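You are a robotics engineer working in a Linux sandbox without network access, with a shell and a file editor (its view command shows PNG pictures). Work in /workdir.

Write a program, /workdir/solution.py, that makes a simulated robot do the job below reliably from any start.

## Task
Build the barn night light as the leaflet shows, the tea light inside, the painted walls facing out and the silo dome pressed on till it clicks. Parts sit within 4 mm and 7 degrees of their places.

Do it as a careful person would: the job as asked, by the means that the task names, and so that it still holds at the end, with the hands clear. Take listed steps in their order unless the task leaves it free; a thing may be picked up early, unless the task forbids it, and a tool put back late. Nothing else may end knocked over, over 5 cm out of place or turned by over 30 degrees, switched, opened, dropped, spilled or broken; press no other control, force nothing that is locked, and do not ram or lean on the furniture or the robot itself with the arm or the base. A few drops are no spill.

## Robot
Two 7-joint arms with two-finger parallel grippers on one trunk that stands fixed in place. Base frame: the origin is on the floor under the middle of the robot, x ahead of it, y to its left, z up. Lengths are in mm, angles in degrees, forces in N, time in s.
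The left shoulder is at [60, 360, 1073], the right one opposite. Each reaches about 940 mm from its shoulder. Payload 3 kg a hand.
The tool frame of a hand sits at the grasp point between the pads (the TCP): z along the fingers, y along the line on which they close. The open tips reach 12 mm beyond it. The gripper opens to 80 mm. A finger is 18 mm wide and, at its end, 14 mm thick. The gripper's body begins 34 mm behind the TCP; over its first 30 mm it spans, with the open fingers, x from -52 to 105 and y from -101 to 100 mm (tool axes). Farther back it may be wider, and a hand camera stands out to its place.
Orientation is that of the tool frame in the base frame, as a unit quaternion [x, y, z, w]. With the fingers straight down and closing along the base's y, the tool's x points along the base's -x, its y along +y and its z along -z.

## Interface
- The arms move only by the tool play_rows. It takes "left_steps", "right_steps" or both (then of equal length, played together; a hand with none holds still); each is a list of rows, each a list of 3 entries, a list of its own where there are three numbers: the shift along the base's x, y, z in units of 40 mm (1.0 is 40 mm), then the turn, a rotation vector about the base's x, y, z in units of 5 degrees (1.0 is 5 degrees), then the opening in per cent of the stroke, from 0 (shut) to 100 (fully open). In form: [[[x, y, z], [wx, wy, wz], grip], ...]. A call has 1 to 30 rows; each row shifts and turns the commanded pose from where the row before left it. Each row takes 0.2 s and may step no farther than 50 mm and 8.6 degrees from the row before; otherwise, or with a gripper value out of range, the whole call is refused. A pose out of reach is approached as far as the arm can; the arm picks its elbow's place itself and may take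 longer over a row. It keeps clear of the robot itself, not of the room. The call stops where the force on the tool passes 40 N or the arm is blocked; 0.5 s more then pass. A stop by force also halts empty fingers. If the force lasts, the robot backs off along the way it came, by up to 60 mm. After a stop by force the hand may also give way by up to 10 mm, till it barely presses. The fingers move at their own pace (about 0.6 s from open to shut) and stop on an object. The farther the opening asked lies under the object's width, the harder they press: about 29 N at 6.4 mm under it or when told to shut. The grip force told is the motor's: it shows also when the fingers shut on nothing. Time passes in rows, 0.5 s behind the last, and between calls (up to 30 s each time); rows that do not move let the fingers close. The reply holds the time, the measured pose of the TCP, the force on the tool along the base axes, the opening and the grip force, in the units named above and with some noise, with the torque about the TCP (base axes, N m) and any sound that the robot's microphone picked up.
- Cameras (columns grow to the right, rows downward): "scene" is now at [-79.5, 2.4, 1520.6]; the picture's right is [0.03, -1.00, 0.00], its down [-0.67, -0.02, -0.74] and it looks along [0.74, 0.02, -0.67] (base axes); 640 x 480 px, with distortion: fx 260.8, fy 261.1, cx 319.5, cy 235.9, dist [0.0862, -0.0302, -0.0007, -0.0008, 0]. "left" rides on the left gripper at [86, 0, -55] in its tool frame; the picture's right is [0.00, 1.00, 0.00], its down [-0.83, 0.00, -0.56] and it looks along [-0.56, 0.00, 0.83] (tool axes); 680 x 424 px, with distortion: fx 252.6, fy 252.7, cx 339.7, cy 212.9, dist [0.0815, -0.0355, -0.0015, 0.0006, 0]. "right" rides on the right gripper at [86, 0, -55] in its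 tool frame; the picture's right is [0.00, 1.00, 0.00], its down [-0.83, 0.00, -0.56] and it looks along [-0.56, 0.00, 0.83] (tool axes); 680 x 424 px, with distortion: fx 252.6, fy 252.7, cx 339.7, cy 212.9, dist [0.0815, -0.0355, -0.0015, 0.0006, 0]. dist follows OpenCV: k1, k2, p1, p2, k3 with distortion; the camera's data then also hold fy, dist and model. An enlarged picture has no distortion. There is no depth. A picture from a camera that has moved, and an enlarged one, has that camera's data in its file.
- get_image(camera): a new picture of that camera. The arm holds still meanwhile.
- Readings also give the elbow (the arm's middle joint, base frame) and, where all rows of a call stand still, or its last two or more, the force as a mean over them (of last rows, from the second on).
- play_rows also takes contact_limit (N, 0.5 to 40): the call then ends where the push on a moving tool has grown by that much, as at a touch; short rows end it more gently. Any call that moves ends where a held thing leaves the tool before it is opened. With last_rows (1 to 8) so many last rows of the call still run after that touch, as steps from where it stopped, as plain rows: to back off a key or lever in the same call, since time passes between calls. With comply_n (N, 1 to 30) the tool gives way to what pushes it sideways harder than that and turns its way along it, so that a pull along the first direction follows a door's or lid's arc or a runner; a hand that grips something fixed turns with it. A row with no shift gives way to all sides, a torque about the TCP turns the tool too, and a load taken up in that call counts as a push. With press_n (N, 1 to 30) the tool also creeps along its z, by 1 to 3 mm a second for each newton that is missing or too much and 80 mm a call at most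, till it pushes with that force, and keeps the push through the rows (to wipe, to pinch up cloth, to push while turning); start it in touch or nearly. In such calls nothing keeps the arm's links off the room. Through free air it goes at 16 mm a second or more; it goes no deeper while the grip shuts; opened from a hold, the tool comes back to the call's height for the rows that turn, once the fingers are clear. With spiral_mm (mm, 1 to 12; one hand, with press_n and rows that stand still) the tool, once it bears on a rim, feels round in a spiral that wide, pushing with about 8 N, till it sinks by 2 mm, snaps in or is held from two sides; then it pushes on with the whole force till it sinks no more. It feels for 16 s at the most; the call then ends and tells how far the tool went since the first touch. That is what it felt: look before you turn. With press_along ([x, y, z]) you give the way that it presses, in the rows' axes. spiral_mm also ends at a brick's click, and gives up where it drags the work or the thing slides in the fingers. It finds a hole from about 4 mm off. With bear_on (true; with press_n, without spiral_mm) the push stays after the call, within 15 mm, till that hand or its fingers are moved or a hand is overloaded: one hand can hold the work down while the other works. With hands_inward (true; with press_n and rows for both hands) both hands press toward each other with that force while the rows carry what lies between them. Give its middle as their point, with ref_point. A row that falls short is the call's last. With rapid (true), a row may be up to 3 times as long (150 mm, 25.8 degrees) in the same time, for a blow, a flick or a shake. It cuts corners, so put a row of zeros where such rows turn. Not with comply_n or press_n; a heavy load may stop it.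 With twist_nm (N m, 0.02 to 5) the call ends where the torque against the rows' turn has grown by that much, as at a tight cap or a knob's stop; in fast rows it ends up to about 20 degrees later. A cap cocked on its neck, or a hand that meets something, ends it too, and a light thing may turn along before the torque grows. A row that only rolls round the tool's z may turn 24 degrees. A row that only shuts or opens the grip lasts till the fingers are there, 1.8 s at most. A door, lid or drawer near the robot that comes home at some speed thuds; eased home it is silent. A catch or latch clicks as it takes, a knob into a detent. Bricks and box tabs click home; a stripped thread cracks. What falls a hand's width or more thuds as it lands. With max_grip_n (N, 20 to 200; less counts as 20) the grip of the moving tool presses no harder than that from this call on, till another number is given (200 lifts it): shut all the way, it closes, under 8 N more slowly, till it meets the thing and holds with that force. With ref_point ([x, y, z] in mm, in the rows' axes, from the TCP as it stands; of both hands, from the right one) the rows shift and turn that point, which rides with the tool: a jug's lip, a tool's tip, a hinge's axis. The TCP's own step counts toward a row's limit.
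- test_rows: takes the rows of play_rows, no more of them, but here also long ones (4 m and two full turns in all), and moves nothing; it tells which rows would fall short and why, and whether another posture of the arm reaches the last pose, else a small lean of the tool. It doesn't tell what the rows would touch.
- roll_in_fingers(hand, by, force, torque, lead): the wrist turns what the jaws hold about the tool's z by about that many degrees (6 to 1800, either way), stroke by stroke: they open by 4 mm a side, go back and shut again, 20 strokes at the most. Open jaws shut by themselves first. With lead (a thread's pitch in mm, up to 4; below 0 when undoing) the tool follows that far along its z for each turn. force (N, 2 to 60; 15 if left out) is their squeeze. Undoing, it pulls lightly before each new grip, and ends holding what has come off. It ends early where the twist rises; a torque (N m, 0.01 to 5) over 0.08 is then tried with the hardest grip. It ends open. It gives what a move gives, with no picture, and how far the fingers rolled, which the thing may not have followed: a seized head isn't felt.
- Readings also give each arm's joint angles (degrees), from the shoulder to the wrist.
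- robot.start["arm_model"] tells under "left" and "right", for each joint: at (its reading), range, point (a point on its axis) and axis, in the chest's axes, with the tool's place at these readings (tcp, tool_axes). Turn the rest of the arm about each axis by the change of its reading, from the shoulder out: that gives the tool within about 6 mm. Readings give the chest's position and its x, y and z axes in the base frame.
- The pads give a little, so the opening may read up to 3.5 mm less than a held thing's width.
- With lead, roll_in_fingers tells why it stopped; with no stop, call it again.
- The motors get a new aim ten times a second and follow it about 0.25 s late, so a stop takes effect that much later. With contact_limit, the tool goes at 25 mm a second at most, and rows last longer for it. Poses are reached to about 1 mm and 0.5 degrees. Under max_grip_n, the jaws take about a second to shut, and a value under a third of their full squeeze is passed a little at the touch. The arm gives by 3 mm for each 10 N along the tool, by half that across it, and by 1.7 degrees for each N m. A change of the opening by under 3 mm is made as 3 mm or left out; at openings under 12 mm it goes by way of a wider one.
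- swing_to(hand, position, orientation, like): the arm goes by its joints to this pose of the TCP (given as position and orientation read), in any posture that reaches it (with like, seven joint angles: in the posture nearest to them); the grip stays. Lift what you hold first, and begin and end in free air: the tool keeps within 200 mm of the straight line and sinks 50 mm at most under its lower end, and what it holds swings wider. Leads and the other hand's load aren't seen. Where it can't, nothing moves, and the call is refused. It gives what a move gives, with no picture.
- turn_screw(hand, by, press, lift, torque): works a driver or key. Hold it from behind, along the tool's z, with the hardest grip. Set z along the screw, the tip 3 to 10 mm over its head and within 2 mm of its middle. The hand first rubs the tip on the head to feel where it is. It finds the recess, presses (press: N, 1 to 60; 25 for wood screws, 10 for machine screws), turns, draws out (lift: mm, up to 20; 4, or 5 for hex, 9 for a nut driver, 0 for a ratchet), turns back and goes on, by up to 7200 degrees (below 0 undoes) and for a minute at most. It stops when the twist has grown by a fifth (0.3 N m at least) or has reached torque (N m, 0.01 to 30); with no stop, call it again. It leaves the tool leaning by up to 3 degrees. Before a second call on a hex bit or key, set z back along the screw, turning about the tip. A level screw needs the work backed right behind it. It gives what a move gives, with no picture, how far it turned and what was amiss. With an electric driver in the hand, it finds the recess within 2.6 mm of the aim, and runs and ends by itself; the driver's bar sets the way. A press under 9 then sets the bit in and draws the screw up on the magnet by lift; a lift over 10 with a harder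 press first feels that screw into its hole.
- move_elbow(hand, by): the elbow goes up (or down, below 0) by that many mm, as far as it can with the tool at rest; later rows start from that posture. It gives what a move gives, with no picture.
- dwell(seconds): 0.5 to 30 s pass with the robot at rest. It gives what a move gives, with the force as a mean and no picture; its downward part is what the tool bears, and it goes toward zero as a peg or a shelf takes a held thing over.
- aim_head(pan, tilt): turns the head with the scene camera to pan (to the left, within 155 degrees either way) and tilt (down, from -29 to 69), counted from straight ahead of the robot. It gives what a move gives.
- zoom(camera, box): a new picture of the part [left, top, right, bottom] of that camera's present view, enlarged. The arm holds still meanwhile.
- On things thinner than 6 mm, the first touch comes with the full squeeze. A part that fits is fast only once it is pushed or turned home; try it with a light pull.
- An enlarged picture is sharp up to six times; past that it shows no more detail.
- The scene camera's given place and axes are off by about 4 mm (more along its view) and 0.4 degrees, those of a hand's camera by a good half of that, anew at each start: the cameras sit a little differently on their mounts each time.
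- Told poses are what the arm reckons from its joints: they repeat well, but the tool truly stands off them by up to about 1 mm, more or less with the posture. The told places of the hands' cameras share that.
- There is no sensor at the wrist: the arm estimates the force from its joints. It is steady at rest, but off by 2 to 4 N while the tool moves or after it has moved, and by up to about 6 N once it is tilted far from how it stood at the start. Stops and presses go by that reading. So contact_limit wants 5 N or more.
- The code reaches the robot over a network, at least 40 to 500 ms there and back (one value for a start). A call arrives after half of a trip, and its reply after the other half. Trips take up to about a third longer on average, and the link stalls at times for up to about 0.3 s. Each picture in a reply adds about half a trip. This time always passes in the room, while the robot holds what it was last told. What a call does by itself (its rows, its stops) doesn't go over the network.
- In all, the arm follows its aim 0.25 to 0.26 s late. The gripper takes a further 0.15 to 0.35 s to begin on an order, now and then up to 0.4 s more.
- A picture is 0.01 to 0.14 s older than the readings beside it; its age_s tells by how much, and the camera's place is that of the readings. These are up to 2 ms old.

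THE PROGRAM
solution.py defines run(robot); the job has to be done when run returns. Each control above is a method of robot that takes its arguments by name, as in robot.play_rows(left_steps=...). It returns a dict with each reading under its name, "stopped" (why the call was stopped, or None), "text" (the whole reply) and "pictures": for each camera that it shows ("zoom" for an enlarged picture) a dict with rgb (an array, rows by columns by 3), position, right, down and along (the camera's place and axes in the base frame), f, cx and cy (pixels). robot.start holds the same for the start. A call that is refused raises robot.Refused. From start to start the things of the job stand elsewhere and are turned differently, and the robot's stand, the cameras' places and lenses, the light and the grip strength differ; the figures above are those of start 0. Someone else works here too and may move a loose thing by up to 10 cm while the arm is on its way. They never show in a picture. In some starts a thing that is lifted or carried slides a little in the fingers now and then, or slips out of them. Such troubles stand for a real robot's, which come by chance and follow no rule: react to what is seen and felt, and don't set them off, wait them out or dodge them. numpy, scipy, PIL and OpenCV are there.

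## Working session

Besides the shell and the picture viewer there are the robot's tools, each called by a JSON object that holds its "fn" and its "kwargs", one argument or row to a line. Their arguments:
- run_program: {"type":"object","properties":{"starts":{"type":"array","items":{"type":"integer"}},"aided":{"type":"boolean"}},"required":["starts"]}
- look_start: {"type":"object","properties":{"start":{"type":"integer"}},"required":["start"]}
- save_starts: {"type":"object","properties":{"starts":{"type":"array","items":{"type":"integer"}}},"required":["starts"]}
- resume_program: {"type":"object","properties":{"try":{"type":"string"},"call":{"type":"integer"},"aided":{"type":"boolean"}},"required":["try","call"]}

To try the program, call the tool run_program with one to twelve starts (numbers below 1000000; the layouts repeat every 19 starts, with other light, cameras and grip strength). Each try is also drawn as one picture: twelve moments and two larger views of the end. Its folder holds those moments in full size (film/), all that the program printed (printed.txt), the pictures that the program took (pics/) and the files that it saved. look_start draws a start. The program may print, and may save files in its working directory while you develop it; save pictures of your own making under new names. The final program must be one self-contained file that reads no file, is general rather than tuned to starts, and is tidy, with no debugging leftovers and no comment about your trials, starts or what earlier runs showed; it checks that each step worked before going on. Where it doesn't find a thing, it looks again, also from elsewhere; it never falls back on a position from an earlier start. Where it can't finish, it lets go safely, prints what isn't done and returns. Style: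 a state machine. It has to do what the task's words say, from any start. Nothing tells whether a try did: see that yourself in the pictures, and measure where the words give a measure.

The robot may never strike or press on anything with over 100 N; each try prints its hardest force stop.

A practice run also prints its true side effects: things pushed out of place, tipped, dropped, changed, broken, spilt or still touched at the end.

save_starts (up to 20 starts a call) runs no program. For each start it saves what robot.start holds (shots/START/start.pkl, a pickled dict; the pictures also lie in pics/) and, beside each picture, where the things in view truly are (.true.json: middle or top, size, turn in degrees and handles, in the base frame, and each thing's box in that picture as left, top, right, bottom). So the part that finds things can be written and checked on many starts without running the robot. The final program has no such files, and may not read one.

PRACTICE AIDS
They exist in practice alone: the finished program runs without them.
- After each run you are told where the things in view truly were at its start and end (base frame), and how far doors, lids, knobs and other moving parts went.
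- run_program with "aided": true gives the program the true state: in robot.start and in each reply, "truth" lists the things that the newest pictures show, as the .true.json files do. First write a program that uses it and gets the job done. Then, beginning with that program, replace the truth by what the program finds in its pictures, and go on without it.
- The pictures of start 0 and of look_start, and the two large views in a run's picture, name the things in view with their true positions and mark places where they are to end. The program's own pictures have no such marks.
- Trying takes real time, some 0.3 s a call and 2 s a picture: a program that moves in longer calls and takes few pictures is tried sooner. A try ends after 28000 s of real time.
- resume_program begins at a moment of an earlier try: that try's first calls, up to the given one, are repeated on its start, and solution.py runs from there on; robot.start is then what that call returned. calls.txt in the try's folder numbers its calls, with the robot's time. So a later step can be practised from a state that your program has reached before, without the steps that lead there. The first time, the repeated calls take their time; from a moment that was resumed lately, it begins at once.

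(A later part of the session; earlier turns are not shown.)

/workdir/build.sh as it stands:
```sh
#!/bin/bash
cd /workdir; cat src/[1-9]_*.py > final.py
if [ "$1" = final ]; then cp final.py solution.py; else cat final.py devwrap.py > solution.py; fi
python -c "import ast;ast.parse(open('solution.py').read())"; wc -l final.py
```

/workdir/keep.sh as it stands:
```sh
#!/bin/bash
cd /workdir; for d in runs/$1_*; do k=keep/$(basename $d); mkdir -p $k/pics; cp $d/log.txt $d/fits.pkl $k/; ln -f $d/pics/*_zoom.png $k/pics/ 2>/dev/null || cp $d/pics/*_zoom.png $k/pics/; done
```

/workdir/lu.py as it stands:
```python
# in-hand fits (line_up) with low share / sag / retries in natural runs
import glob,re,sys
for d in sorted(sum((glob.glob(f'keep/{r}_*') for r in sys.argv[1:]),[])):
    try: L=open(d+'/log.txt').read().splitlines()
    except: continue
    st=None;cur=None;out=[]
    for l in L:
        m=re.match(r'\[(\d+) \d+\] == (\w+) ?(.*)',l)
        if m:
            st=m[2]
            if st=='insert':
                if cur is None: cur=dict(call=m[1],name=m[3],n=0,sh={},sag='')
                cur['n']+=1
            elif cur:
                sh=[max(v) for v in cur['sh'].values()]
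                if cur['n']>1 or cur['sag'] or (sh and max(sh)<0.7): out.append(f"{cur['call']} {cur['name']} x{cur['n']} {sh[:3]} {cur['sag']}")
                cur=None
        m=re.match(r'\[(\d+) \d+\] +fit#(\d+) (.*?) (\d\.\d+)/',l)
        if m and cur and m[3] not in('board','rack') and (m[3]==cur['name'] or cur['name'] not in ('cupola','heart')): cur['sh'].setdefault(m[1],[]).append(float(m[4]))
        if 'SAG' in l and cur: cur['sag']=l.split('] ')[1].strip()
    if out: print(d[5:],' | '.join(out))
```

{"fn": "run_program", "kwargs": {
  "starts": [102,103,104,105,106,107,108,109,110,111,112,113],
  "aided": true
}}

```text
start 102: the program ran to its end; ended at 1085 s after 521 calls; force stops 0; side effects: none; picture: runs/032_start102/film.png
truly, at the start (base frame, mm): barn base board middle [811.0, -53.0, 801.0], turned -99.0 degrees; barn gable middle [848.0, 334.0, 802.0], turned -99.0 degrees; barn gable middle [828.0, 208.0, 802.0], turned -99.0 degrees; barn side wall middle [779.0, 345.0, 780.0], turned -99.0 degrees; barn side wall middle [758.0, 219.0, 780.0], turned -99.0 degrees; plywood pine middle [716.0, 392.0, 791.0], turned -99.0 degrees; plywood pine middle [684.0, 195.0, 791.0], turned -99.0 degrees; plywood sunflower middle [705.0, 325.0, 782.0], turned -99.0 degrees; plywood sunflower middle [694.0, 262.0, 782.0], turned -99.0 degrees; picket fence middle [649.0, 385.0, 772.0], turned -99.0 degrees; picket fence middle [622.0, 223.0, 772.0], turned -99.0 degrees; battery tea light middle [655.0, -92.0, 757.0], turned -64.0 degrees; barn roof middle [822.0, -310.0, 777.0], turned -101.0 degrees; cupola middle [687.0, 123.0, 754.0], turned -95.0 degrees; heart finial middle [635.0, 304.0, 768.0], turned -99.0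 degrees; silo ring middle [627.0, -263.0, 755.0], turned -111.0 degrees
truly, at the end (base frame, mm): barn base board middle [623.0, 13.0, 801.0], turned -96.0 degrees; barn gable middle [692.0, 42.0, 806.0], turned 84.0 degrees; barn gable middle [604.0, 51.0, 806.0], turned -96.0 degrees; barn side wall middle [652.0, 90.0, 784.0], turned 174.0 degrees; barn side wall middle [644.0, 2.0, 784.0], turned -6.0 degrees; plywood pine middle [693.0, 135.0, 795.0], turned -95.0 degrees; plywood pine middle [667.0, -126.0, 795.0], turned -96.0 degrees; plywood sunflower middle [623.0, 139.0, 786.0], turned -96.0 degrees; plywood sunflower middle [596.0, -112.0, 786.0], turned -95.0 degrees; picket fence middle [550.0, -55.0, 776.0], turned -96.0 degrees; picket fence middle [569.0, 135.0, 776.0], turned -96.0 degrees; battery tea light middle [648.0, 45.0, 775.0], turned -100.0 degrees; barn roof middle [649.0, 46.0, 848.0], turned -96.0 degrees; cupola middle [648.0, 47.0, 890.0], turned -96.0 degrees; heart finial middle [648.0, 47.0, 914.0], turned -96.0 degrees; silo ring middle [647.0, -68.0, 837.0], turned -87.0 degrees
[70] Trouble: the cupola is not where it was
[521] All parts are on.

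start 103: the program ran to its end; ended at 1070 s after 536 calls; force stops 0; side effects: none; picture: runs/032_start103/film.png
truly, at the start (base frame, mm): barn base board middle [775.0, 13.0, 801.0], turned -90.0 degrees; barn gable middle [904.0, 429.0, 802.0], turned -98.0 degrees; barn gable middle [887.0, 302.0, 802.0], turned -98.0 degrees; barn side wall middle [835.0, 438.0, 780.0], turned -98.0 degrees; barn side wall middle [818.0, 311.0, 780.0], turned -98.0 degrees; plywood pine middle [770.0, 483.0, 791.0], turned -98.0 degrees; plywood pine middle [744.0, 285.0, 791.0], turned -98.0 degrees; plywood sunflower middle [761.0, 415.0, 782.0], turned -98.0 degrees; plywood sunflower middle [753.0, 352.0, 782.0], turned -98.0 degrees; picket fence middle [703.0, 473.0, 772.0], turned -98.0 degrees; picket fence middle [682.0, 311.0, 772.0], turned -98.0 degrees; battery tea light middle [597.0, 17.0, 757.0], turned -110.0 degrees; barn roof middle [894.0, -254.0, 777.0], turned -65.0 degrees; cupola middle [641.0, 139.0, 754.0], turned -100.0 degrees; heart finial middle [693.0, 392.0, 768.0], turned -98.0 degrees; silo ring middle [615.0, -130.0, 755.0], turned -79.0 degrees
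truly, at the end (base frame, mm): barn base board middle [688.0, 81.0, 801.0], turned -103.0 degrees; barn gable middle [760.0, 101.0, 806.0], turned 77.0 degrees; barn gable middle [674.0, 120.0, 806.0], turned -103.0 degrees; barn side wall middle [727.0, 154.0, 784.0], turned 167.0 degrees; barn side wall middle [707.0, 68.0, 784.0], turned -13.0 degrees; plywood pine middle [772.0, 194.0, 795.0], turned -103.0 degrees; plywood pine middle [715.0, -62.0, 795.0], turned -103.0 degrees; plywood sunflower middle [704.0, 206.0, 786.0], turned -102.0 degrees; plywood sunflower middle [646.0, -41.0, 786.0], turned -103.0 degrees; picket fence middle [607.0, 23.0, 776.0], turned -102.0 degrees; picket fence middle [649.0, 208.0, 776.0], turned -103.0 degrees; battery tea light middle [717.0, 110.0, 775.0], turned -33.0 degrees; barn roof middle [718.0, 111.0, 848.0], turned -103.0 degrees; cupola middle [718.0, 110.0, 890.0], turned -103.0 degrees; heart finial middle [718.0, 110.0, 914.0], turned -102.0 degrees; silo ring middle [702.0, -2.0, 777.0], turned -32.0 degrees
[536] All parts are on.

start 104: the program ran to its end; ended at 1112 s after 520 calls; force stops 0; side effects: none; picture: runs/032_start104/film.png
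truly, at the start (base frame, mm): barn base board middle [780.0, -14.0, 801.0], turned -92.0 degrees; barn gable middle [970.0, 350.0, 802.0], turned -106.0 degrees; barn gable middle [935.0, 227.0, 802.0], turned -106.0 degrees; barn side wall middle [903.0, 370.0, 780.0], turned -106.0 degrees; barn side wall middle [867.0, 247.0, 780.0], turned -106.0 degrees; plywood pine middle [846.0, 424.0, 791.0], turned -106.0 degrees; plywood pine middle [790.0, 232.0, 791.0], turned -106.0 degrees; plywood sunflower middle [827.0, 358.0, 782.0], turned -106.0 degrees; plywood sunflower middle [809.0, 297.0, 782.0], turned -106.0 degrees; picket fence middle [778.0, 424.0, 772.0], turned -106.0 degrees; picket fence middle [733.0, 267.0, 772.0], turned -106.0 degrees; battery tea light middle [625.0, -63.0, 757.0], turned -123.0 degrees; barn roof middle [862.0, -284.0, 777.0], turned -105.0 degrees; cupola middle [633.0, 31.0, 754.0], turned -91.0 degrees; heart finial middle [755.0, 346.0, 768.0], turned -106.0 degrees; silo ring middle [621.0, -217.0, 755.0], turned -62.0 degrees
truly, at the end (base frame, mm): barn base board middle [657.0, 46.0, 801.0], turned -99.0 degrees; barn gable middle [728.0, 70.0, 806.0], turned 80.0 degrees; barn gable middle [641.0, 84.0, 806.0], turned -100.0 degrees; barn side wall middle [691.0, 121.0, 784.0], turned 171.0 degrees; barn side wall middle [677.0, 34.0, 784.0], turned -9.0 degrees; plywood pine middle [735.0, 163.0, 795.0], turned -99.0 degrees; plywood pine middle [693.0, -95.0, 795.0], turned -99.0 degrees; plywood sunflower middle [665.0, 171.0, 786.0], turned -99.0 degrees; plywood sunflower middle [623.0, -78.0, 786.0], turned -99.0 degrees; picket fence middle [580.0, -17.0, 776.0], turned -98.0 degrees; picket fence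 middle [610.0, 170.0, 776.0], turned -99.0 degrees; battery tea light middle [685.0, 76.0, 775.0], turned 167.0 degrees; barn roof middle [685.0, 77.0, 848.0], turned -99.0 degrees; cupola middle [685.0, 78.0, 890.0], turned -99.0 degrees; heart finial middle [685.0, 78.0, 914.0], turned -100.0 degrees; silo ring middle [676.0, -37.0, 777.0], turned -25.0 degrees
[215] Trouble: the roof is not where it was
[520] All parts are on.

start 105: the program ran to its end; ended at 1049 s after 524 calls; force stops 0; side effects: none; picture: runs/032_start105/film.png
truly, at the start (base frame, mm): barn base board middle [811.0, -72.0, 801.0], turned -114.0 degrees; barn gable middle [856.0, 317.0, 802.0], turned -97.0 degrees; barn gable middle [840.0, 190.0, 802.0], turned -97.0 degrees; barn side wall middle [787.0, 325.0, 780.0], turned -97.0 degrees; barn side wall middle [771.0, 198.0, 780.0], turned -97.0 degrees; plywood pine middle [722.0, 370.0, 791.0], turned -97.0 degrees; plywood pine middle [697.0, 171.0, 791.0], turned -97.0 degrees; plywood sunflower middle [713.0, 302.0, 782.0], turned -97.0 degrees; plywood sunflower middle [705.0, 239.0, 782.0], turned -97.0 degrees; picket fence middle [655.0, 360.0, 772.0], turned -97.0 degrees; picket fence middle [635.0, 197.0, 772.0], turned -97.0 degrees; battery tea light middle [593.0, -116.0, 757.0], turned -98.0 degrees; barn roof middle [817.0, -379.0, 777.0], turned -95.0 degrees; cupola middle [610.0, -59.0, 754.0], turned -117.0 degrees; heart finial middle [645.0, 279.0, 768.0], turned -97.0 degrees; silo ring middle [593.0, -236.0, 755.0], turned -86.0 degrees
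truly, at the end (base frame, mm): barn base board middle [661.0, -27.0, 801.0], turned -122.0 degrees; barn gable middle [736.0, -33.0, 806.0], turned 58.0 degrees; barn gable middle [661.0, 14.0, 806.0], turned -122.0 degrees; barn side wall middle [722.0, 28.0, 784.0], turned 148.0 degrees; barn side wall middle [675.0, -47.0, 784.0], turned -32.0 degrees; plywood pine middle [778.0, 51.0, 795.0], turned -122.0 degrees; plywood pine middle [639.0, -171.0, 795.0], turned -122.0 degrees; plywood sunflower middle [717.0, 85.0, 786.0], turned -122.0 degrees; plywood sunflower middle [581.0, -128.0, 786.0], turned -122.0 degrees; picket fence middle [566.0, -56.0, 776.0], turned -122.0 degrees; picket fence middle [666.0, 105.0, 776.0], turned -122.0 degrees; battery tea light middle [699.0, -10.0, 775.0], turned 170.0 degrees; barn roof middle [699.0, -10.0, 848.0], turned -122.0 degrees; cupola middle [699.0, -9.0, 890.0], turned -122.0 degrees; heart finial middle [699.0, -9.0, 914.0], turned -123.0 degrees; silo ring middle [647.0, -110.0, 837.0], turned -74.0 degrees
[524] All parts are on.

start 106: the program ran to its end; ended at 1034 s after 519 calls; force stops 0; side effects: none; picture: runs/032_start106/film.png
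truly, at the start (base frame, mm): barn base board middle [783.0, 52.0, 801.0], turned -78.0 degrees; barn gable middle [818.0, 432.0, 802.0], turned -101.0 degrees; barn gable middle [794.0, 307.0, 802.0], turned -101.0 degrees; barn side wall middle [750.0, 446.0, 780.0], turned -101.0 degrees; barn side wall middle [725.0, 320.0, 780.0], turned -101.0 degrees; plywood pine middle [688.0, 495.0, 791.0], turned -101.0 degrees; plywood pine middle [649.0, 298.0, 791.0], turned -101.0 degrees; plywood sunflower middle [675.0, 428.0, 782.0], turned -101.0 degrees; plywood sunflower middle [663.0, 365.0, 782.0], turned -101.0 degrees; picket fence middle [621.0, 489.0, 772.0], turned -101.0 degrees; picket fence middle [589.0, 329.0, 772.0], turned -101.0 degrees; battery tea light middle [611.0, 11.0, 757.0], turned -97.0 degrees; barn roof middle [926.0, -205.0, 777.0], turned -100.0 degrees; cupola middle [592.0, 86.0, 754.0], turned -90.0 degrees; heart finial middle [605.0, 409.0, 768.0], turned -101.0 degrees; silo ring middle [593.0, -165.0, 755.0], turned -122.0 degrees
truly, at the end (base frame, mm): barn base board middle [668.0, 93.0, 801.0], turned -91.0 degrees; barn gable middle [734.0, 127.0, 806.0], turned 90.0 degrees; barn gable middle [647.0, 128.0, 806.0], turned -91.0 degrees; barn side wall middle [691.0, 172.0, 784.0], turned 179.0 degrees; barn side wall middle [690.0, 84.0, 784.0], turned -1.0 degrees; plywood pine middle [727.0, 220.0, 795.0], turned -91.0 degrees; plywood pine middle [725.0, -42.0, 795.0], turned -91.0 degrees; plywood sunflower middle [657.0, 218.0, 786.0], turned -91.0 degrees; plywood sunflower middle [652.0, -35.0, 786.0], turned -91.0 degrees; picket fence middle [601.0, 18.0, 776.0], turned -91.0 degrees; picket fence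 middle [604.0, 209.0, 776.0], turned -90.0 degrees; battery tea light middle [691.0, 127.0, 775.0], turned -98.0 degrees; barn roof middle [691.0, 128.0, 848.0], turned -91.0 degrees; cupola middle [691.0, 127.0, 890.0], turned -91.0 degrees; heart finial middle [691.0, 127.0, 914.0], turned -91.0 degrees; silo ring middle [699.0, 15.0, 777.0], turned -123.0 degrees
[519] All parts are on.

start 107: the program ran to its end; ended at 1254 s after 556 calls; force stops 0; side effects: none; picture: runs/032_start107/film.png
truly, at the start (base frame, mm): barn base board middle [788.0, 106.0, 801.0], turned -79.0 degrees; barn gable middle [884.0, 525.0, 802.0], turned -87.0 degrees; barn gable middle [891.0, 397.0, 802.0], turned -87.0 degrees; barn side wall middle [814.0, 521.0, 780.0], turned -87.0 degrees; barn side wall middle [821.0, 393.0, 780.0], turned -87.0 degrees; plywood pine middle [742.0, 553.0, 791.0], turned -87.0 degrees; plywood pine middle [753.0, 354.0, 791.0], turned -87.0 degrees; plywood sunflower middle [746.0, 485.0, 782.0], turned -87.0 degrees; plywood sunflower middle [749.0, 422.0, 782.0], turned -87.0 degrees; picket fence middle [678.0, 532.0, 772.0], turned -87.0 degrees; picket fence middle [687.0, 368.0, 772.0], turned -87.0 degrees; battery tea light middle [625.0, 65.0, 757.0], turned -119.0 degrees; barn roof middle [886.0, -157.0, 777.0], turned -44.0 degrees; cupola middle [628.0, 138.0, 754.0], turned -85.0 degrees; heart finial middle [682.0, 450.0, 768.0], turned -87.0 degrees; silo ring middle [652.0, -20.0, 755.0], turned -64.0 degrees
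truly, at the end (base frame, mm): barn base board middle [690.0, 128.0, 801.0], turned -90.0 degrees; barn gable middle [756.0, 163.0, 806.0], turned 90.0 degrees; barn gable middle [668.0, 163.0, 806.0], turned -90.0 degrees; barn side wall middle [712.0, 207.0, 784.0], turned 180.0 degrees; barn side wall middle [711.0, 119.0, 784.0], turned 0.0 degrees; plywood pine middle [747.0, 256.0, 795.0], turned -90.0 degrees; plywood pine middle [748.0, -6.0, 795.0], turned -90.0 degrees; plywood sunflower middle [678.0, 253.0, 786.0], turned -90.0 degrees; plywood sunflower middle [675.0, 0.0, 786.0], turned -90.0 degrees; picket fence middle [624.0, 52.0, 776.0], turned -89.0 degrees; picket fence middle [624.0, 243.0, 776.0], turned -90.0 degrees; battery tea light middle [712.0, 162.0, 775.0], turned -120.0 degrees; barn roof middle [712.0, 163.0, 848.0], turned -90.0 degrees; cupola middle [712.0, 162.0, 890.0], turned -90.0 degrees; heart finial middle [712.0, 162.0, 914.0], turned -90.0 degrees; silo ring middle [722.0, 50.0, 837.0], turned -51.0 degrees
[120] Trouble: stopped in row 4 (right hand): the held thing left the tool; the commanded pose is now the measured one
[556] All parts are on.

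start 108: the program ran to its end; ended at 1394 s after 561 calls; force stops 0; side effects: none; picture: runs/032_start108/film.png
truly, at the start (base frame, mm): barn base board middle [766.0, 22.0, 801.0], turned -83.0 degrees; barn gable middle [810.0, 443.0, 802.0], turned -84.0 degrees; barn gable middle [823.0, 316.0, 802.0], turned -84.0 degrees; barn side wall middle [740.0, 436.0, 780.0], turned -84.0 degrees; barn side wall middle [754.0, 309.0, 780.0], turned -84.0 degrees; plywood pine middle [667.0, 464.0, 791.0], turned -84.0 degrees; plywood pine middle [688.0, 265.0, 791.0], turned -84.0 degrees; plywood sunflower middle [674.0, 397.0, 782.0], turned -84.0 degrees; plywood sunflower middle [681.0, 333.0, 782.0], turned -84.0 degrees; picket fence middle [604.0, 440.0, 772.0], turned -84.0 degrees; picket fence middle [621.0, 276.0, 772.0], turned -84.0 degrees; battery tea light middle [616.0, -67.0, 757.0], turned -101.0 degrees; barn roof middle [838.0, -240.0, 777.0], turned -107.0 degrees; cupola middle [589.0, 122.0, 754.0], turned -116.0 degrees; heart finial middle [613.0, 358.0, 768.0], turned -84.0 degrees; silo ring middle [581.0, -178.0, 755.0], turned -64.0 degrees
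truly, at the end (base frame, mm): barn base board middle [656.0, 66.0, 801.0], turned -93.0 degrees; barn gable middle [725.0, 97.0, 806.0], turned 87.0 degrees; barn gable middle [636.0, 102.0, 806.0], turned -93.0 degrees; barn side wall middle [683.0, 143.0, 784.0], turned 176.0 degrees; barn side wall middle [678.0, 56.0, 784.0], turned -3.0 degrees; plywood pine middle [721.0, 190.0, 795.0], turned 87.0 degrees; plywood pine middle [707.0, -71.0, 795.0], turned -93.0 degrees; plywood sunflower middle [651.0, 191.0, 786.0], turned -93.0 degrees; plywood sunflower middle [636.0, -61.0, 786.0], turned -93.0 degrees; picket fence middle [587.0, -6.0, 776.0], turned -94.0 degrees; picket fence middle [597.0, 184.0, 776.0], turned -93.0 degrees; battery tea light middle [681.0, 99.0, 775.0], turned -90.0 degrees; barn roof middle [681.0, 100.0, 848.0], turned -93.0 degrees; cupola middle [682.0, 100.0, 890.0], turned -93.0 degrees; heart finial middle [681.0, 100.0, 914.0], turned -93.0 degrees; silo ring middle [684.0, -14.0, 837.0], turned -51.0 degrees
[443] Trouble: stopped in row 4 (left hand): the held thing left the tool; the commanded pose is now the measured one
[561] All parts are on.

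start 109: the program ran to its end; ended at 1322 s after 564 calls; force stops 0; side effects: none; picture: runs/032_start109/film.png
truly, at the start (base frame, mm): barn base board middle [814.0, 88.0, 801.0], turned -78.0 degrees; barn gable middle [882.0, 492.0, 802.0], turned -82.0 degrees; barn gable middle [900.0, 365.0, 802.0], turned -82.0 degrees; barn side wall middle [813.0, 482.0, 780.0], turned -82.0 degrees; barn side wall middle [830.0, 355.0, 780.0], turned -82.0 degrees; plywood pine middle [739.0, 508.0, 791.0], turned -82.0 degrees; plywood pine middle [766.0, 310.0, 791.0], turned -82.0 degrees; plywood sunflower middle [748.0, 441.0, 782.0], turned -82.0 degrees; plywood sunflower middle [757.0, 377.0, 782.0], turned -82.0 degrees; picket fence middle [677.0, 482.0, 772.0], turned -82.0 degrees; picket fence middle [699.0, 319.0, 772.0], turned -82.0 degrees; battery tea light middle [629.0, 28.0, 757.0], turned -72.0 degrees; barn roof middle [882.0, -186.0, 777.0], turned -90.0 degrees; cupola middle [611.0, 105.0, 754.0], turned -90.0 degrees; heart finial middle [688.0, 400.0, 768.0], turned -82.0 degrees; silo ring middle [668.0, -111.0, 755.0], turned -99.0 degrees
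truly, at the end (base frame, mm): barn base board middle [684.0, 114.0, 801.0], turned -92.0 degrees; barn gable middle [752.0, 147.0, 806.0], turned 88.0 degrees; barn gable middle [664.0, 150.0, 806.0], turned -92.0 degrees; barn side wall middle [709.0, 192.0, 784.0], turned 178.0 degrees; barn side wall middle [706.0, 104.0, 784.0], turned -2.0 degrees; plywood pine middle [747.0, 240.0, 795.0], turned -92.0 degrees; plywood pine middle [737.0, -22.0, 795.0], turned -92.0 degrees; plywood sunflower middle [677.0, 239.0, 786.0], turned -92.0 degrees; plywood sunflower middle [665.0, -14.0, 786.0], turned -92.0 degrees; picket fence middle [616.0, 41.0, 776.0], turned -92.0 degrees; picket fence middle [623.0, 232.0, 776.0], turned -93.0 degrees; battery tea light middle [708.0, 148.0, 775.0], turned 1.0 degrees; barn roof middle [708.0, 148.0, 848.0], turned -92.0 degrees; cupola middle [708.0, 148.0, 890.0], turned -92.0 degrees; heart finial middle [708.0, 148.0, 914.0], turned -92.0 degrees; silo ring middle [714.0, 35.0, 777.0], turned -102.0 degrees
[37] Trouble: stopped in row 7 (left hand): the held thing left the tool; the commanded pose is now the measured one
[564] All parts are on.

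start 110: the program ran to its end; ended at 1145 s after 528 calls; force stops 0; side effects: none; picture: runs/032_start110/film.png
truly, at the start (base frame, mm): barn base board middle [762.0, 25.0, 801.0], turned -83.0 degrees; barn gable middle [960.0, 406.0, 802.0], turned -117.0 degrees; barn gable middle [902.0, 292.0, 802.0], turned -117.0 degrees; barn side wall middle [898.0, 438.0, 780.0], turned -117.0 degrees; barn side wall middle [840.0, 324.0, 780.0], turned -117.0 degrees; plywood pine middle [852.0, 502.0, 791.0], turned -117.0 degrees; plywood pine middle [761.0, 324.0, 791.0], turned -117.0 degrees; plywood sunflower middle [821.0, 441.0, 782.0], turned -117.0 degrees; plywood sunflower middle [792.0, 384.0, 782.0], turned -117.0 degrees; picket fence middle [786.0, 515.0, 772.0], turned -117.0 degrees; picket fence middle [712.0, 369.0, 772.0], turned -117.0 degrees; battery tea light middle [602.0, -57.0, 757.0], turned -79.0 degrees; barn roof middle [941.0, -237.0, 777.0], turned -101.0 degrees; cupola middle [600.0, 147.0, 754.0], turned -86.0 degrees; heart finial middle [749.0, 442.0, 768.0], turned -117.0 degrees; silo ring middle [596.0, -151.0, 755.0], turned -120.0 degrees
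truly, at the end (base frame, mm): barn base board middle [673.0, 90.0, 801.0], turned -95.0 degrees; barn gable middle [742.0, 119.0, 806.0], turned 85.0 degrees; barn gable middle [654.0, 127.0, 806.0], turned -95.0 degrees; barn side wall middle [702.0, 167.0, 784.0], turned 175.0 degrees; barn side wall middle [694.0, 79.0, 784.0], turned -5.0 degrees; plywood pine middle [743.0, 213.0, 795.0], turned -95.0 degrees; plywood pine middle [719.0, -48.0, 795.0], turned -95.0 degrees; plywood sunflower middle [673.0, 216.0, 786.0], turned -95.0 degrees; plywood sunflower middle [648.0, -36.0, 786.0], turned -95.0 degrees; picket fence middle [601.0, 21.0, 776.0], turned -95.0 degrees; picket fence middle [618.0, 210.0, 776.0], turned -95.0 degrees; battery tea light middle [699.0, 122.0, 775.0], turned -70.0 degrees; barn roof middle [699.0, 123.0, 848.0], turned -95.0 degrees; cupola middle [699.0, 123.0, 890.0], turned -95.0 degrees; heart finial middle [699.0, 122.0, 914.0], turned -95.0 degrees; silo ring middle [698.0, 9.0, 837.0], turned -110.0 degrees
[294] Trouble: stopped in row 5 (right hand): the held thing left the tool; the commanded pose is now the measured one
[528] All parts are on.

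start 111: the program ran to its end; ended at 1406 s after 569 calls; force stops 0; side effects: none; picture: runs/032_start111/film.png
truly, at the start (base frame, mm): barn base board middle [823.0, 10.0, 801.0], turned -92.0 degrees; barn gable middle [828.0, 443.0, 802.0], turned -77.0 degrees; barn gable middle [856.0, 318.0, 802.0], turned -77.0 degrees; barn side wall middle [759.0, 428.0, 780.0], turned -77.0 degrees; barn side wall middle [787.0, 303.0, 780.0], turned -77.0 degrees; plywood pine middle [683.0, 447.0, 791.0], turned -77.0 degrees; plywood pine middle [727.0, 252.0, 791.0], turned -77.0 degrees; plywood sunflower middle [698.0, 381.0, 782.0], turned -77.0 degrees; plywood sunflower middle [712.0, 319.0, 782.0], turned -77.0 degrees; picket fence middle [624.0, 416.0, 772.0], turned -77.0 degrees; picket fence middle [659.0, 256.0, 772.0], turned -77.0 degrees; battery tea light middle [674.0, -5.0, 757.0], turned -96.0 degrees; barn roof middle [868.0, -262.0, 777.0], turned -70.0 degrees; cupola middle [609.0, 69.0, 754.0], turned -93.0 degrees; heart finial middle [641.0, 336.0, 768.0], turned -77.0 degrees; silo ring middle [631.0, -78.0, 755.0], turned -69.0 degrees
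truly, at the end (base frame, mm): barn base board middle [643.0, 50.0, 801.0], turned -93.0 degrees; barn gable middle [712.0, 82.0, 806.0], turned 87.0 degrees; barn gable middle [623.0, 87.0, 806.0], turned -93.0 degrees; barn side wall middle [670.0, 128.0, 784.0], turned 176.0 degrees; barn side wall middle [665.0, 40.0, 784.0], turned -3.0 degrees; plywood pine middle [709.0, 175.0, 795.0], turned -94.0 degrees; plywood pine middle [694.0, -87.0, 795.0], turned -94.0 degrees; plywood sunflower middle [639.0, 176.0, 786.0], turned -94.0 degrees; plywood sunflower middle [622.0, -76.0, 786.0], turned -93.0 degrees; picket fence middle [573.0, -21.0, 776.0], turned -93.0 degrees; picket fence middle [584.0, 169.0, 776.0], turned -93.0 degrees; battery tea light middle [668.0, 85.0, 775.0], turned -147.0 degrees; barn roof middle [669.0, 84.0, 848.0], turned -93.0 degrees; cupola middle [669.0, 85.0, 890.0], turned -94.0 degrees; heart finial middle [669.0, 85.0, 914.0], turned -94.0 degrees; silo ring middle [672.0, -29.0, 837.0], turned -62.0 degrees
[195] Trouble: stopped in row 6 (left hand): the held thing left the tool; the commanded pose is now the measured one
[569] All parts are on.

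start 112: the program ran to its end; ended at 1121 s after 534 calls; force stops 0; side effects: none; picture: runs/032_start112/film.png
truly, at the start (base frame, mm): barn base board middle [811.0, 93.0, 801.0], turned -98.0 degrees; barn gable middle [822.0, 546.0, 802.0], turned -74.0 degrees; barn gable middle [857.0, 423.0, 802.0], turned -74.0 degrees; barn side wall middle [754.0, 527.0, 780.0], turned -74.0 degrees; barn side wall middle [790.0, 404.0, 780.0], turned -74.0 degrees; plywood pine middle [677.0, 542.0, 791.0], turned -74.0 degrees; plywood pine middle [733.0, 350.0, 791.0], turned -74.0 degrees; plywood sunflower middle [696.0, 477.0, 782.0], turned -74.0 degrees; plywood sunflower middle [714.0, 415.0, 782.0], turned -74.0 degrees; picket fence middle [620.0, 507.0, 772.0], turned -74.0 degrees; picket fence middle [665.0, 349.0, 772.0], turned -74.0 degrees; battery tea light middle [628.0, 50.0, 757.0], turned -64.0 degrees; barn roof middle [914.0, -172.0, 777.0], turned -109.0 degrees; cupola middle [645.0, 114.0, 754.0], turned -75.0 degrees; heart finial middle [643.0, 428.0, 768.0], turned -74.0 degrees; silo ring middle [603.0, -62.0, 755.0], turned -88.0 degrees
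truly, at the end (base frame, mm): barn base board middle [721.0, 118.0, 801.0], turned -106.0 degrees; barn gable middle [794.0, 133.0, 806.0], turned 74.0 degrees; barn gable middle [709.0, 158.0, 806.0], turned -106.0 degrees; barn side wall middle [764.0, 188.0, 784.0], turned 164.0 degrees; barn side wall middle [739.0, 103.0, 784.0], turned -16.0 degrees; plywood pine middle [812.0, 225.0, 795.0], turned -106.0 degrees; plywood pine middle [740.0, -27.0, 795.0], turned -106.0 degrees; plywood sunflower middle [744.0, 242.0, 786.0], turned -106.0 degrees; plywood sunflower middle [672.0, -1.0, 786.0], turned -106.0 degrees; picket fence middle [637.0, 64.0, 776.0], turned -106.0 degrees; picket fence middle [689.0, 247.0, 776.0], turned -106.0 degrees; battery tea light middle [752.0, 145.0, 775.0], turned 25.0 degrees; barn roof middle [751.0, 146.0, 848.0], turned -106.0 degrees; cupola middle [751.0, 145.0, 890.0], turned -106.0 degrees; heart finial middle [751.0, 145.0, 914.0], turned -106.0 degrees; silo ring middle [730.0, 34.0, 837.0], turned -89.0 degrees
[104] Trouble: the cupola faces another way
[534] All parts are on.

start 113: the program ran to its end; ended at 1170 s after 503 calls; force stops 0; side effects: none; picture: runs/032_start113/film.png
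truly, at the start (base frame, mm): barn base board middle [819.0, 17.0, 801.0], turned -94.0 degrees; barn gable middle [839.0, 437.0, 802.0], turned -90.0 degrees; barn gable middle [838.0, 309.0, 802.0], turned -90.0 degrees; barn side wall middle [769.0, 437.0, 780.0], turned -90.0 degrees; barn side wall middle [768.0, 309.0, 780.0], turned -90.0 degrees; plywood pine middle [699.0, 474.0, 791.0], turned -90.0 degrees; plywood pine middle [698.0, 274.0, 791.0], turned -90.0 degrees; plywood sunflower middle [698.0, 406.0, 782.0], turned -90.0 degrees; plywood sunflower middle [698.0, 342.0, 782.0], turned -90.0 degrees; picket fence middle [634.0, 456.0, 772.0], turned -90.0 degrees; picket fence middle [633.0, 292.0, 772.0], turned -90.0 degrees; battery tea light middle [620.0, 33.0, 757.0], turned -99.0 degrees; barn roof middle [862.0, -254.0, 777.0], turned -82.0 degrees; cupola middle [671.0, 117.0, 754.0], turned -114.0 degrees; heart finial middle [633.0, 374.0, 768.0], turned -90.0 degrees; silo ring middle [635.0, -194.0, 755.0], turned -88.0 degrees
truly, at the end (base frame, mm): barn base board middle [664.0, 87.0, 801.0], turned -90.0 degrees; barn gable middle [730.0, 123.0, 806.0], turned 90.0 degrees; barn gable middle [642.0, 122.0, 806.0], turned -90.0 degrees; barn side wall middle [686.0, 166.0, 784.0], turned 180.0 degrees; barn side wall middle [686.0, 78.0, 784.0], turned 0.0 degrees; plywood pine middle [721.0, 216.0, 795.0], turned -90.0 degrees; plywood pine middle [723.0, -46.0, 795.0], turned -89.0 degrees; plywood sunflower middle [651.0, 212.0, 786.0], turned -90.0 degrees; plywood sunflower middle [651.0, -41.0, 786.0], turned -89.0 degrees; picket fence middle [599.0, 12.0, 776.0], turned -90.0 degrees; picket fence middle [597.0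, 202.0, 776.0], turned -90.0 degrees; battery tea light middle [686.0, 123.0, 775.0], turned 34.0 degrees; barn roof middle [686.0, 122.0, 848.0], turned -90.0 degrees; cupola middle [686.0, 122.0, 890.0], turned -90.0 degrees; heart finial middle [686.0, 122.0, 914.0], turned -90.0 degrees; silo ring middle [697.0, 10.0, 777.0], turned -57.0 degrees
[503] All parts are on.
```

```bash
cd /workdir && export OMP_NUM_THREADS=1 && ./keep.sh 032 >/dev/null 2>&1; python judge.py 032; python lu.py 032 | tail -20; grep -l EXC keep/032_*/log.txt; df -h . | tail -1; cat judge.py
```

```text
032_start103 74 front gable x3 [0.92, 0.93, 0.94] 
032_start104 175 right wall x2 [0.92, 0.97, 0.97] 
032_start107 214 left wall x1 [0.95, 0.94] SAG 2.9 | 458 right sunflower x1 [0.85, 0.89] SAG 16.5 | 498 left pine x1 [0.88, 0.9] SAG 14.6 | 520 left fence x2 [0.77, 0.79, 0.86] 
032_start108 222 cupola x1 [0.98, 0.97] SAG 5.5 | 245 heart x1 [0.47, 0.63] SAG 2.0 | 349 dome x2 [0.95, 0.95, 0.95]  | 423 right pine x1 [0.77, 0.78] SAG 9.0
032_start110 99 cupola x1 [0.87, 0.82] SAG 1.9 | 150 left wall x1 [0.97, 0.97] SAG 6.2
032_start111 38 tea light x1 [0.59, 0.6]  | 90 front gable x2 [0.88, 0.83, 0.85]  | 269 roof x1 [0.84, 0.84] SAG 6.6 | 491 right pine x1 [0.89, 0.88] SAG 5.5 | 534 left fence x1 [0.73, 0.74] SAG 6.1
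032_start113 38 tea light x1 [0.51, 0.64]  | 112 front gable x1 [0.63, 0.55] SAG 2.1
/dev/vda        252G   17G   65G  21% /
# built parts that were off their place in any truth after they were declared on
from rf import *
import re
b=Thing('b',BOARD,None,np.eye(4));S=leaflet(b,Thing('r',RACK))
for s in S: s.part.carrier,s.part.local=s.base,s.seat
for d in sorted(glob.glob('keep/%03d_*'%int(sys.argv[1]))):
    on={m[2]:int(m[1]) for m in re.finditer(r'\[(\d+) \d+\] PRINT The (.*) is on',open(d+'/log.txt').read())};bad={};seen=set()
    for rec in pickle.load(open(d+'/fits.pkl','rb')):
        q=[q for q in rec['truth'] or [] if 'board' in q['name']]
        if not q or rec['pic'] in seen: continue
        seen.add(rec['pic']);b.local=shift(*q[0]['centre'][:2],762)@turn(z=q[0]['yaw'])
        for s in S:
            if on.get(s.part.name,1e9)<=rec['pic']:
                c=[(norm(s.part.middle()-q['centre']),q['tilt']) for q in rec['truth'] if s.part.name.split()[-1] in q['name']]
                if c and min(c)[0]<25:
                    e,t=min(c);t=min(t,180-t)
                    if e>3 or t>3: bad[s.part.name]=(bad.get(s.part.name,(rec['pic'],))[0],round(float(e),1),t)
                    else: bad.pop(s.part.name,None)
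    if bad: print(d[5:],len(on),bad)
```

View /workdir/runs/032_start108/film.png

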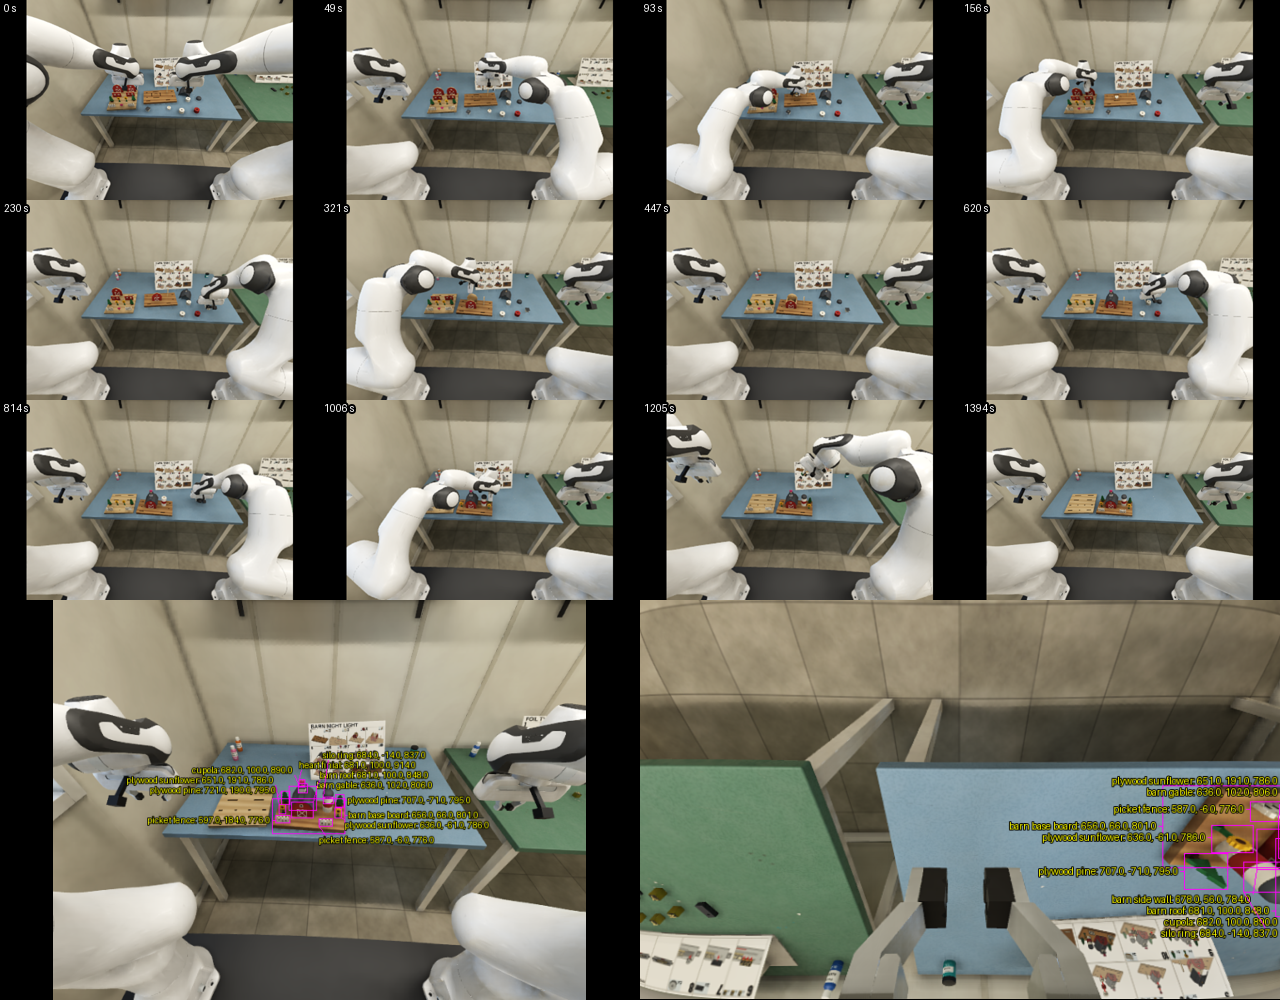

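```bash
cd /workdir && rm -rf src_v6 && cp -r src src_v6 && ./build.sh final && python -m pyflakes solution.py 2>&1 | head; grep -n -i "truth\|open(\|debug\|start [0-9]\|TODO" solution.py | head; md5sum solution.py
```

```text
2136 final.py
python3.13: No module named pyflakes
1726:        self.todo = list(self.bench.steps)
1744:        left = [step.part.name for step in self.bench.steps if step in self.todo]
1755:        if self.todo[0].part.astray:    # it may have leaned on what has since been moved
1756:            self.todo[0].part.lose()
1767:        step = self.todo[0]
1783:        if not self.todo:
1787:        self.step, self.tries, self.touched = self.todo[0], 0, None
1809:        if wanted is self.todo[0].part:     # from now on it counts as fallen, and may be taken any way
1815:        bench, step = self.bench, self.todo[0]
1827:                self.todo = [step.undone] + [other for other in bench.steps if other in self.todo + [last]]
5364a9f8689d5175b29cb6cc5114365c  solution.py
```

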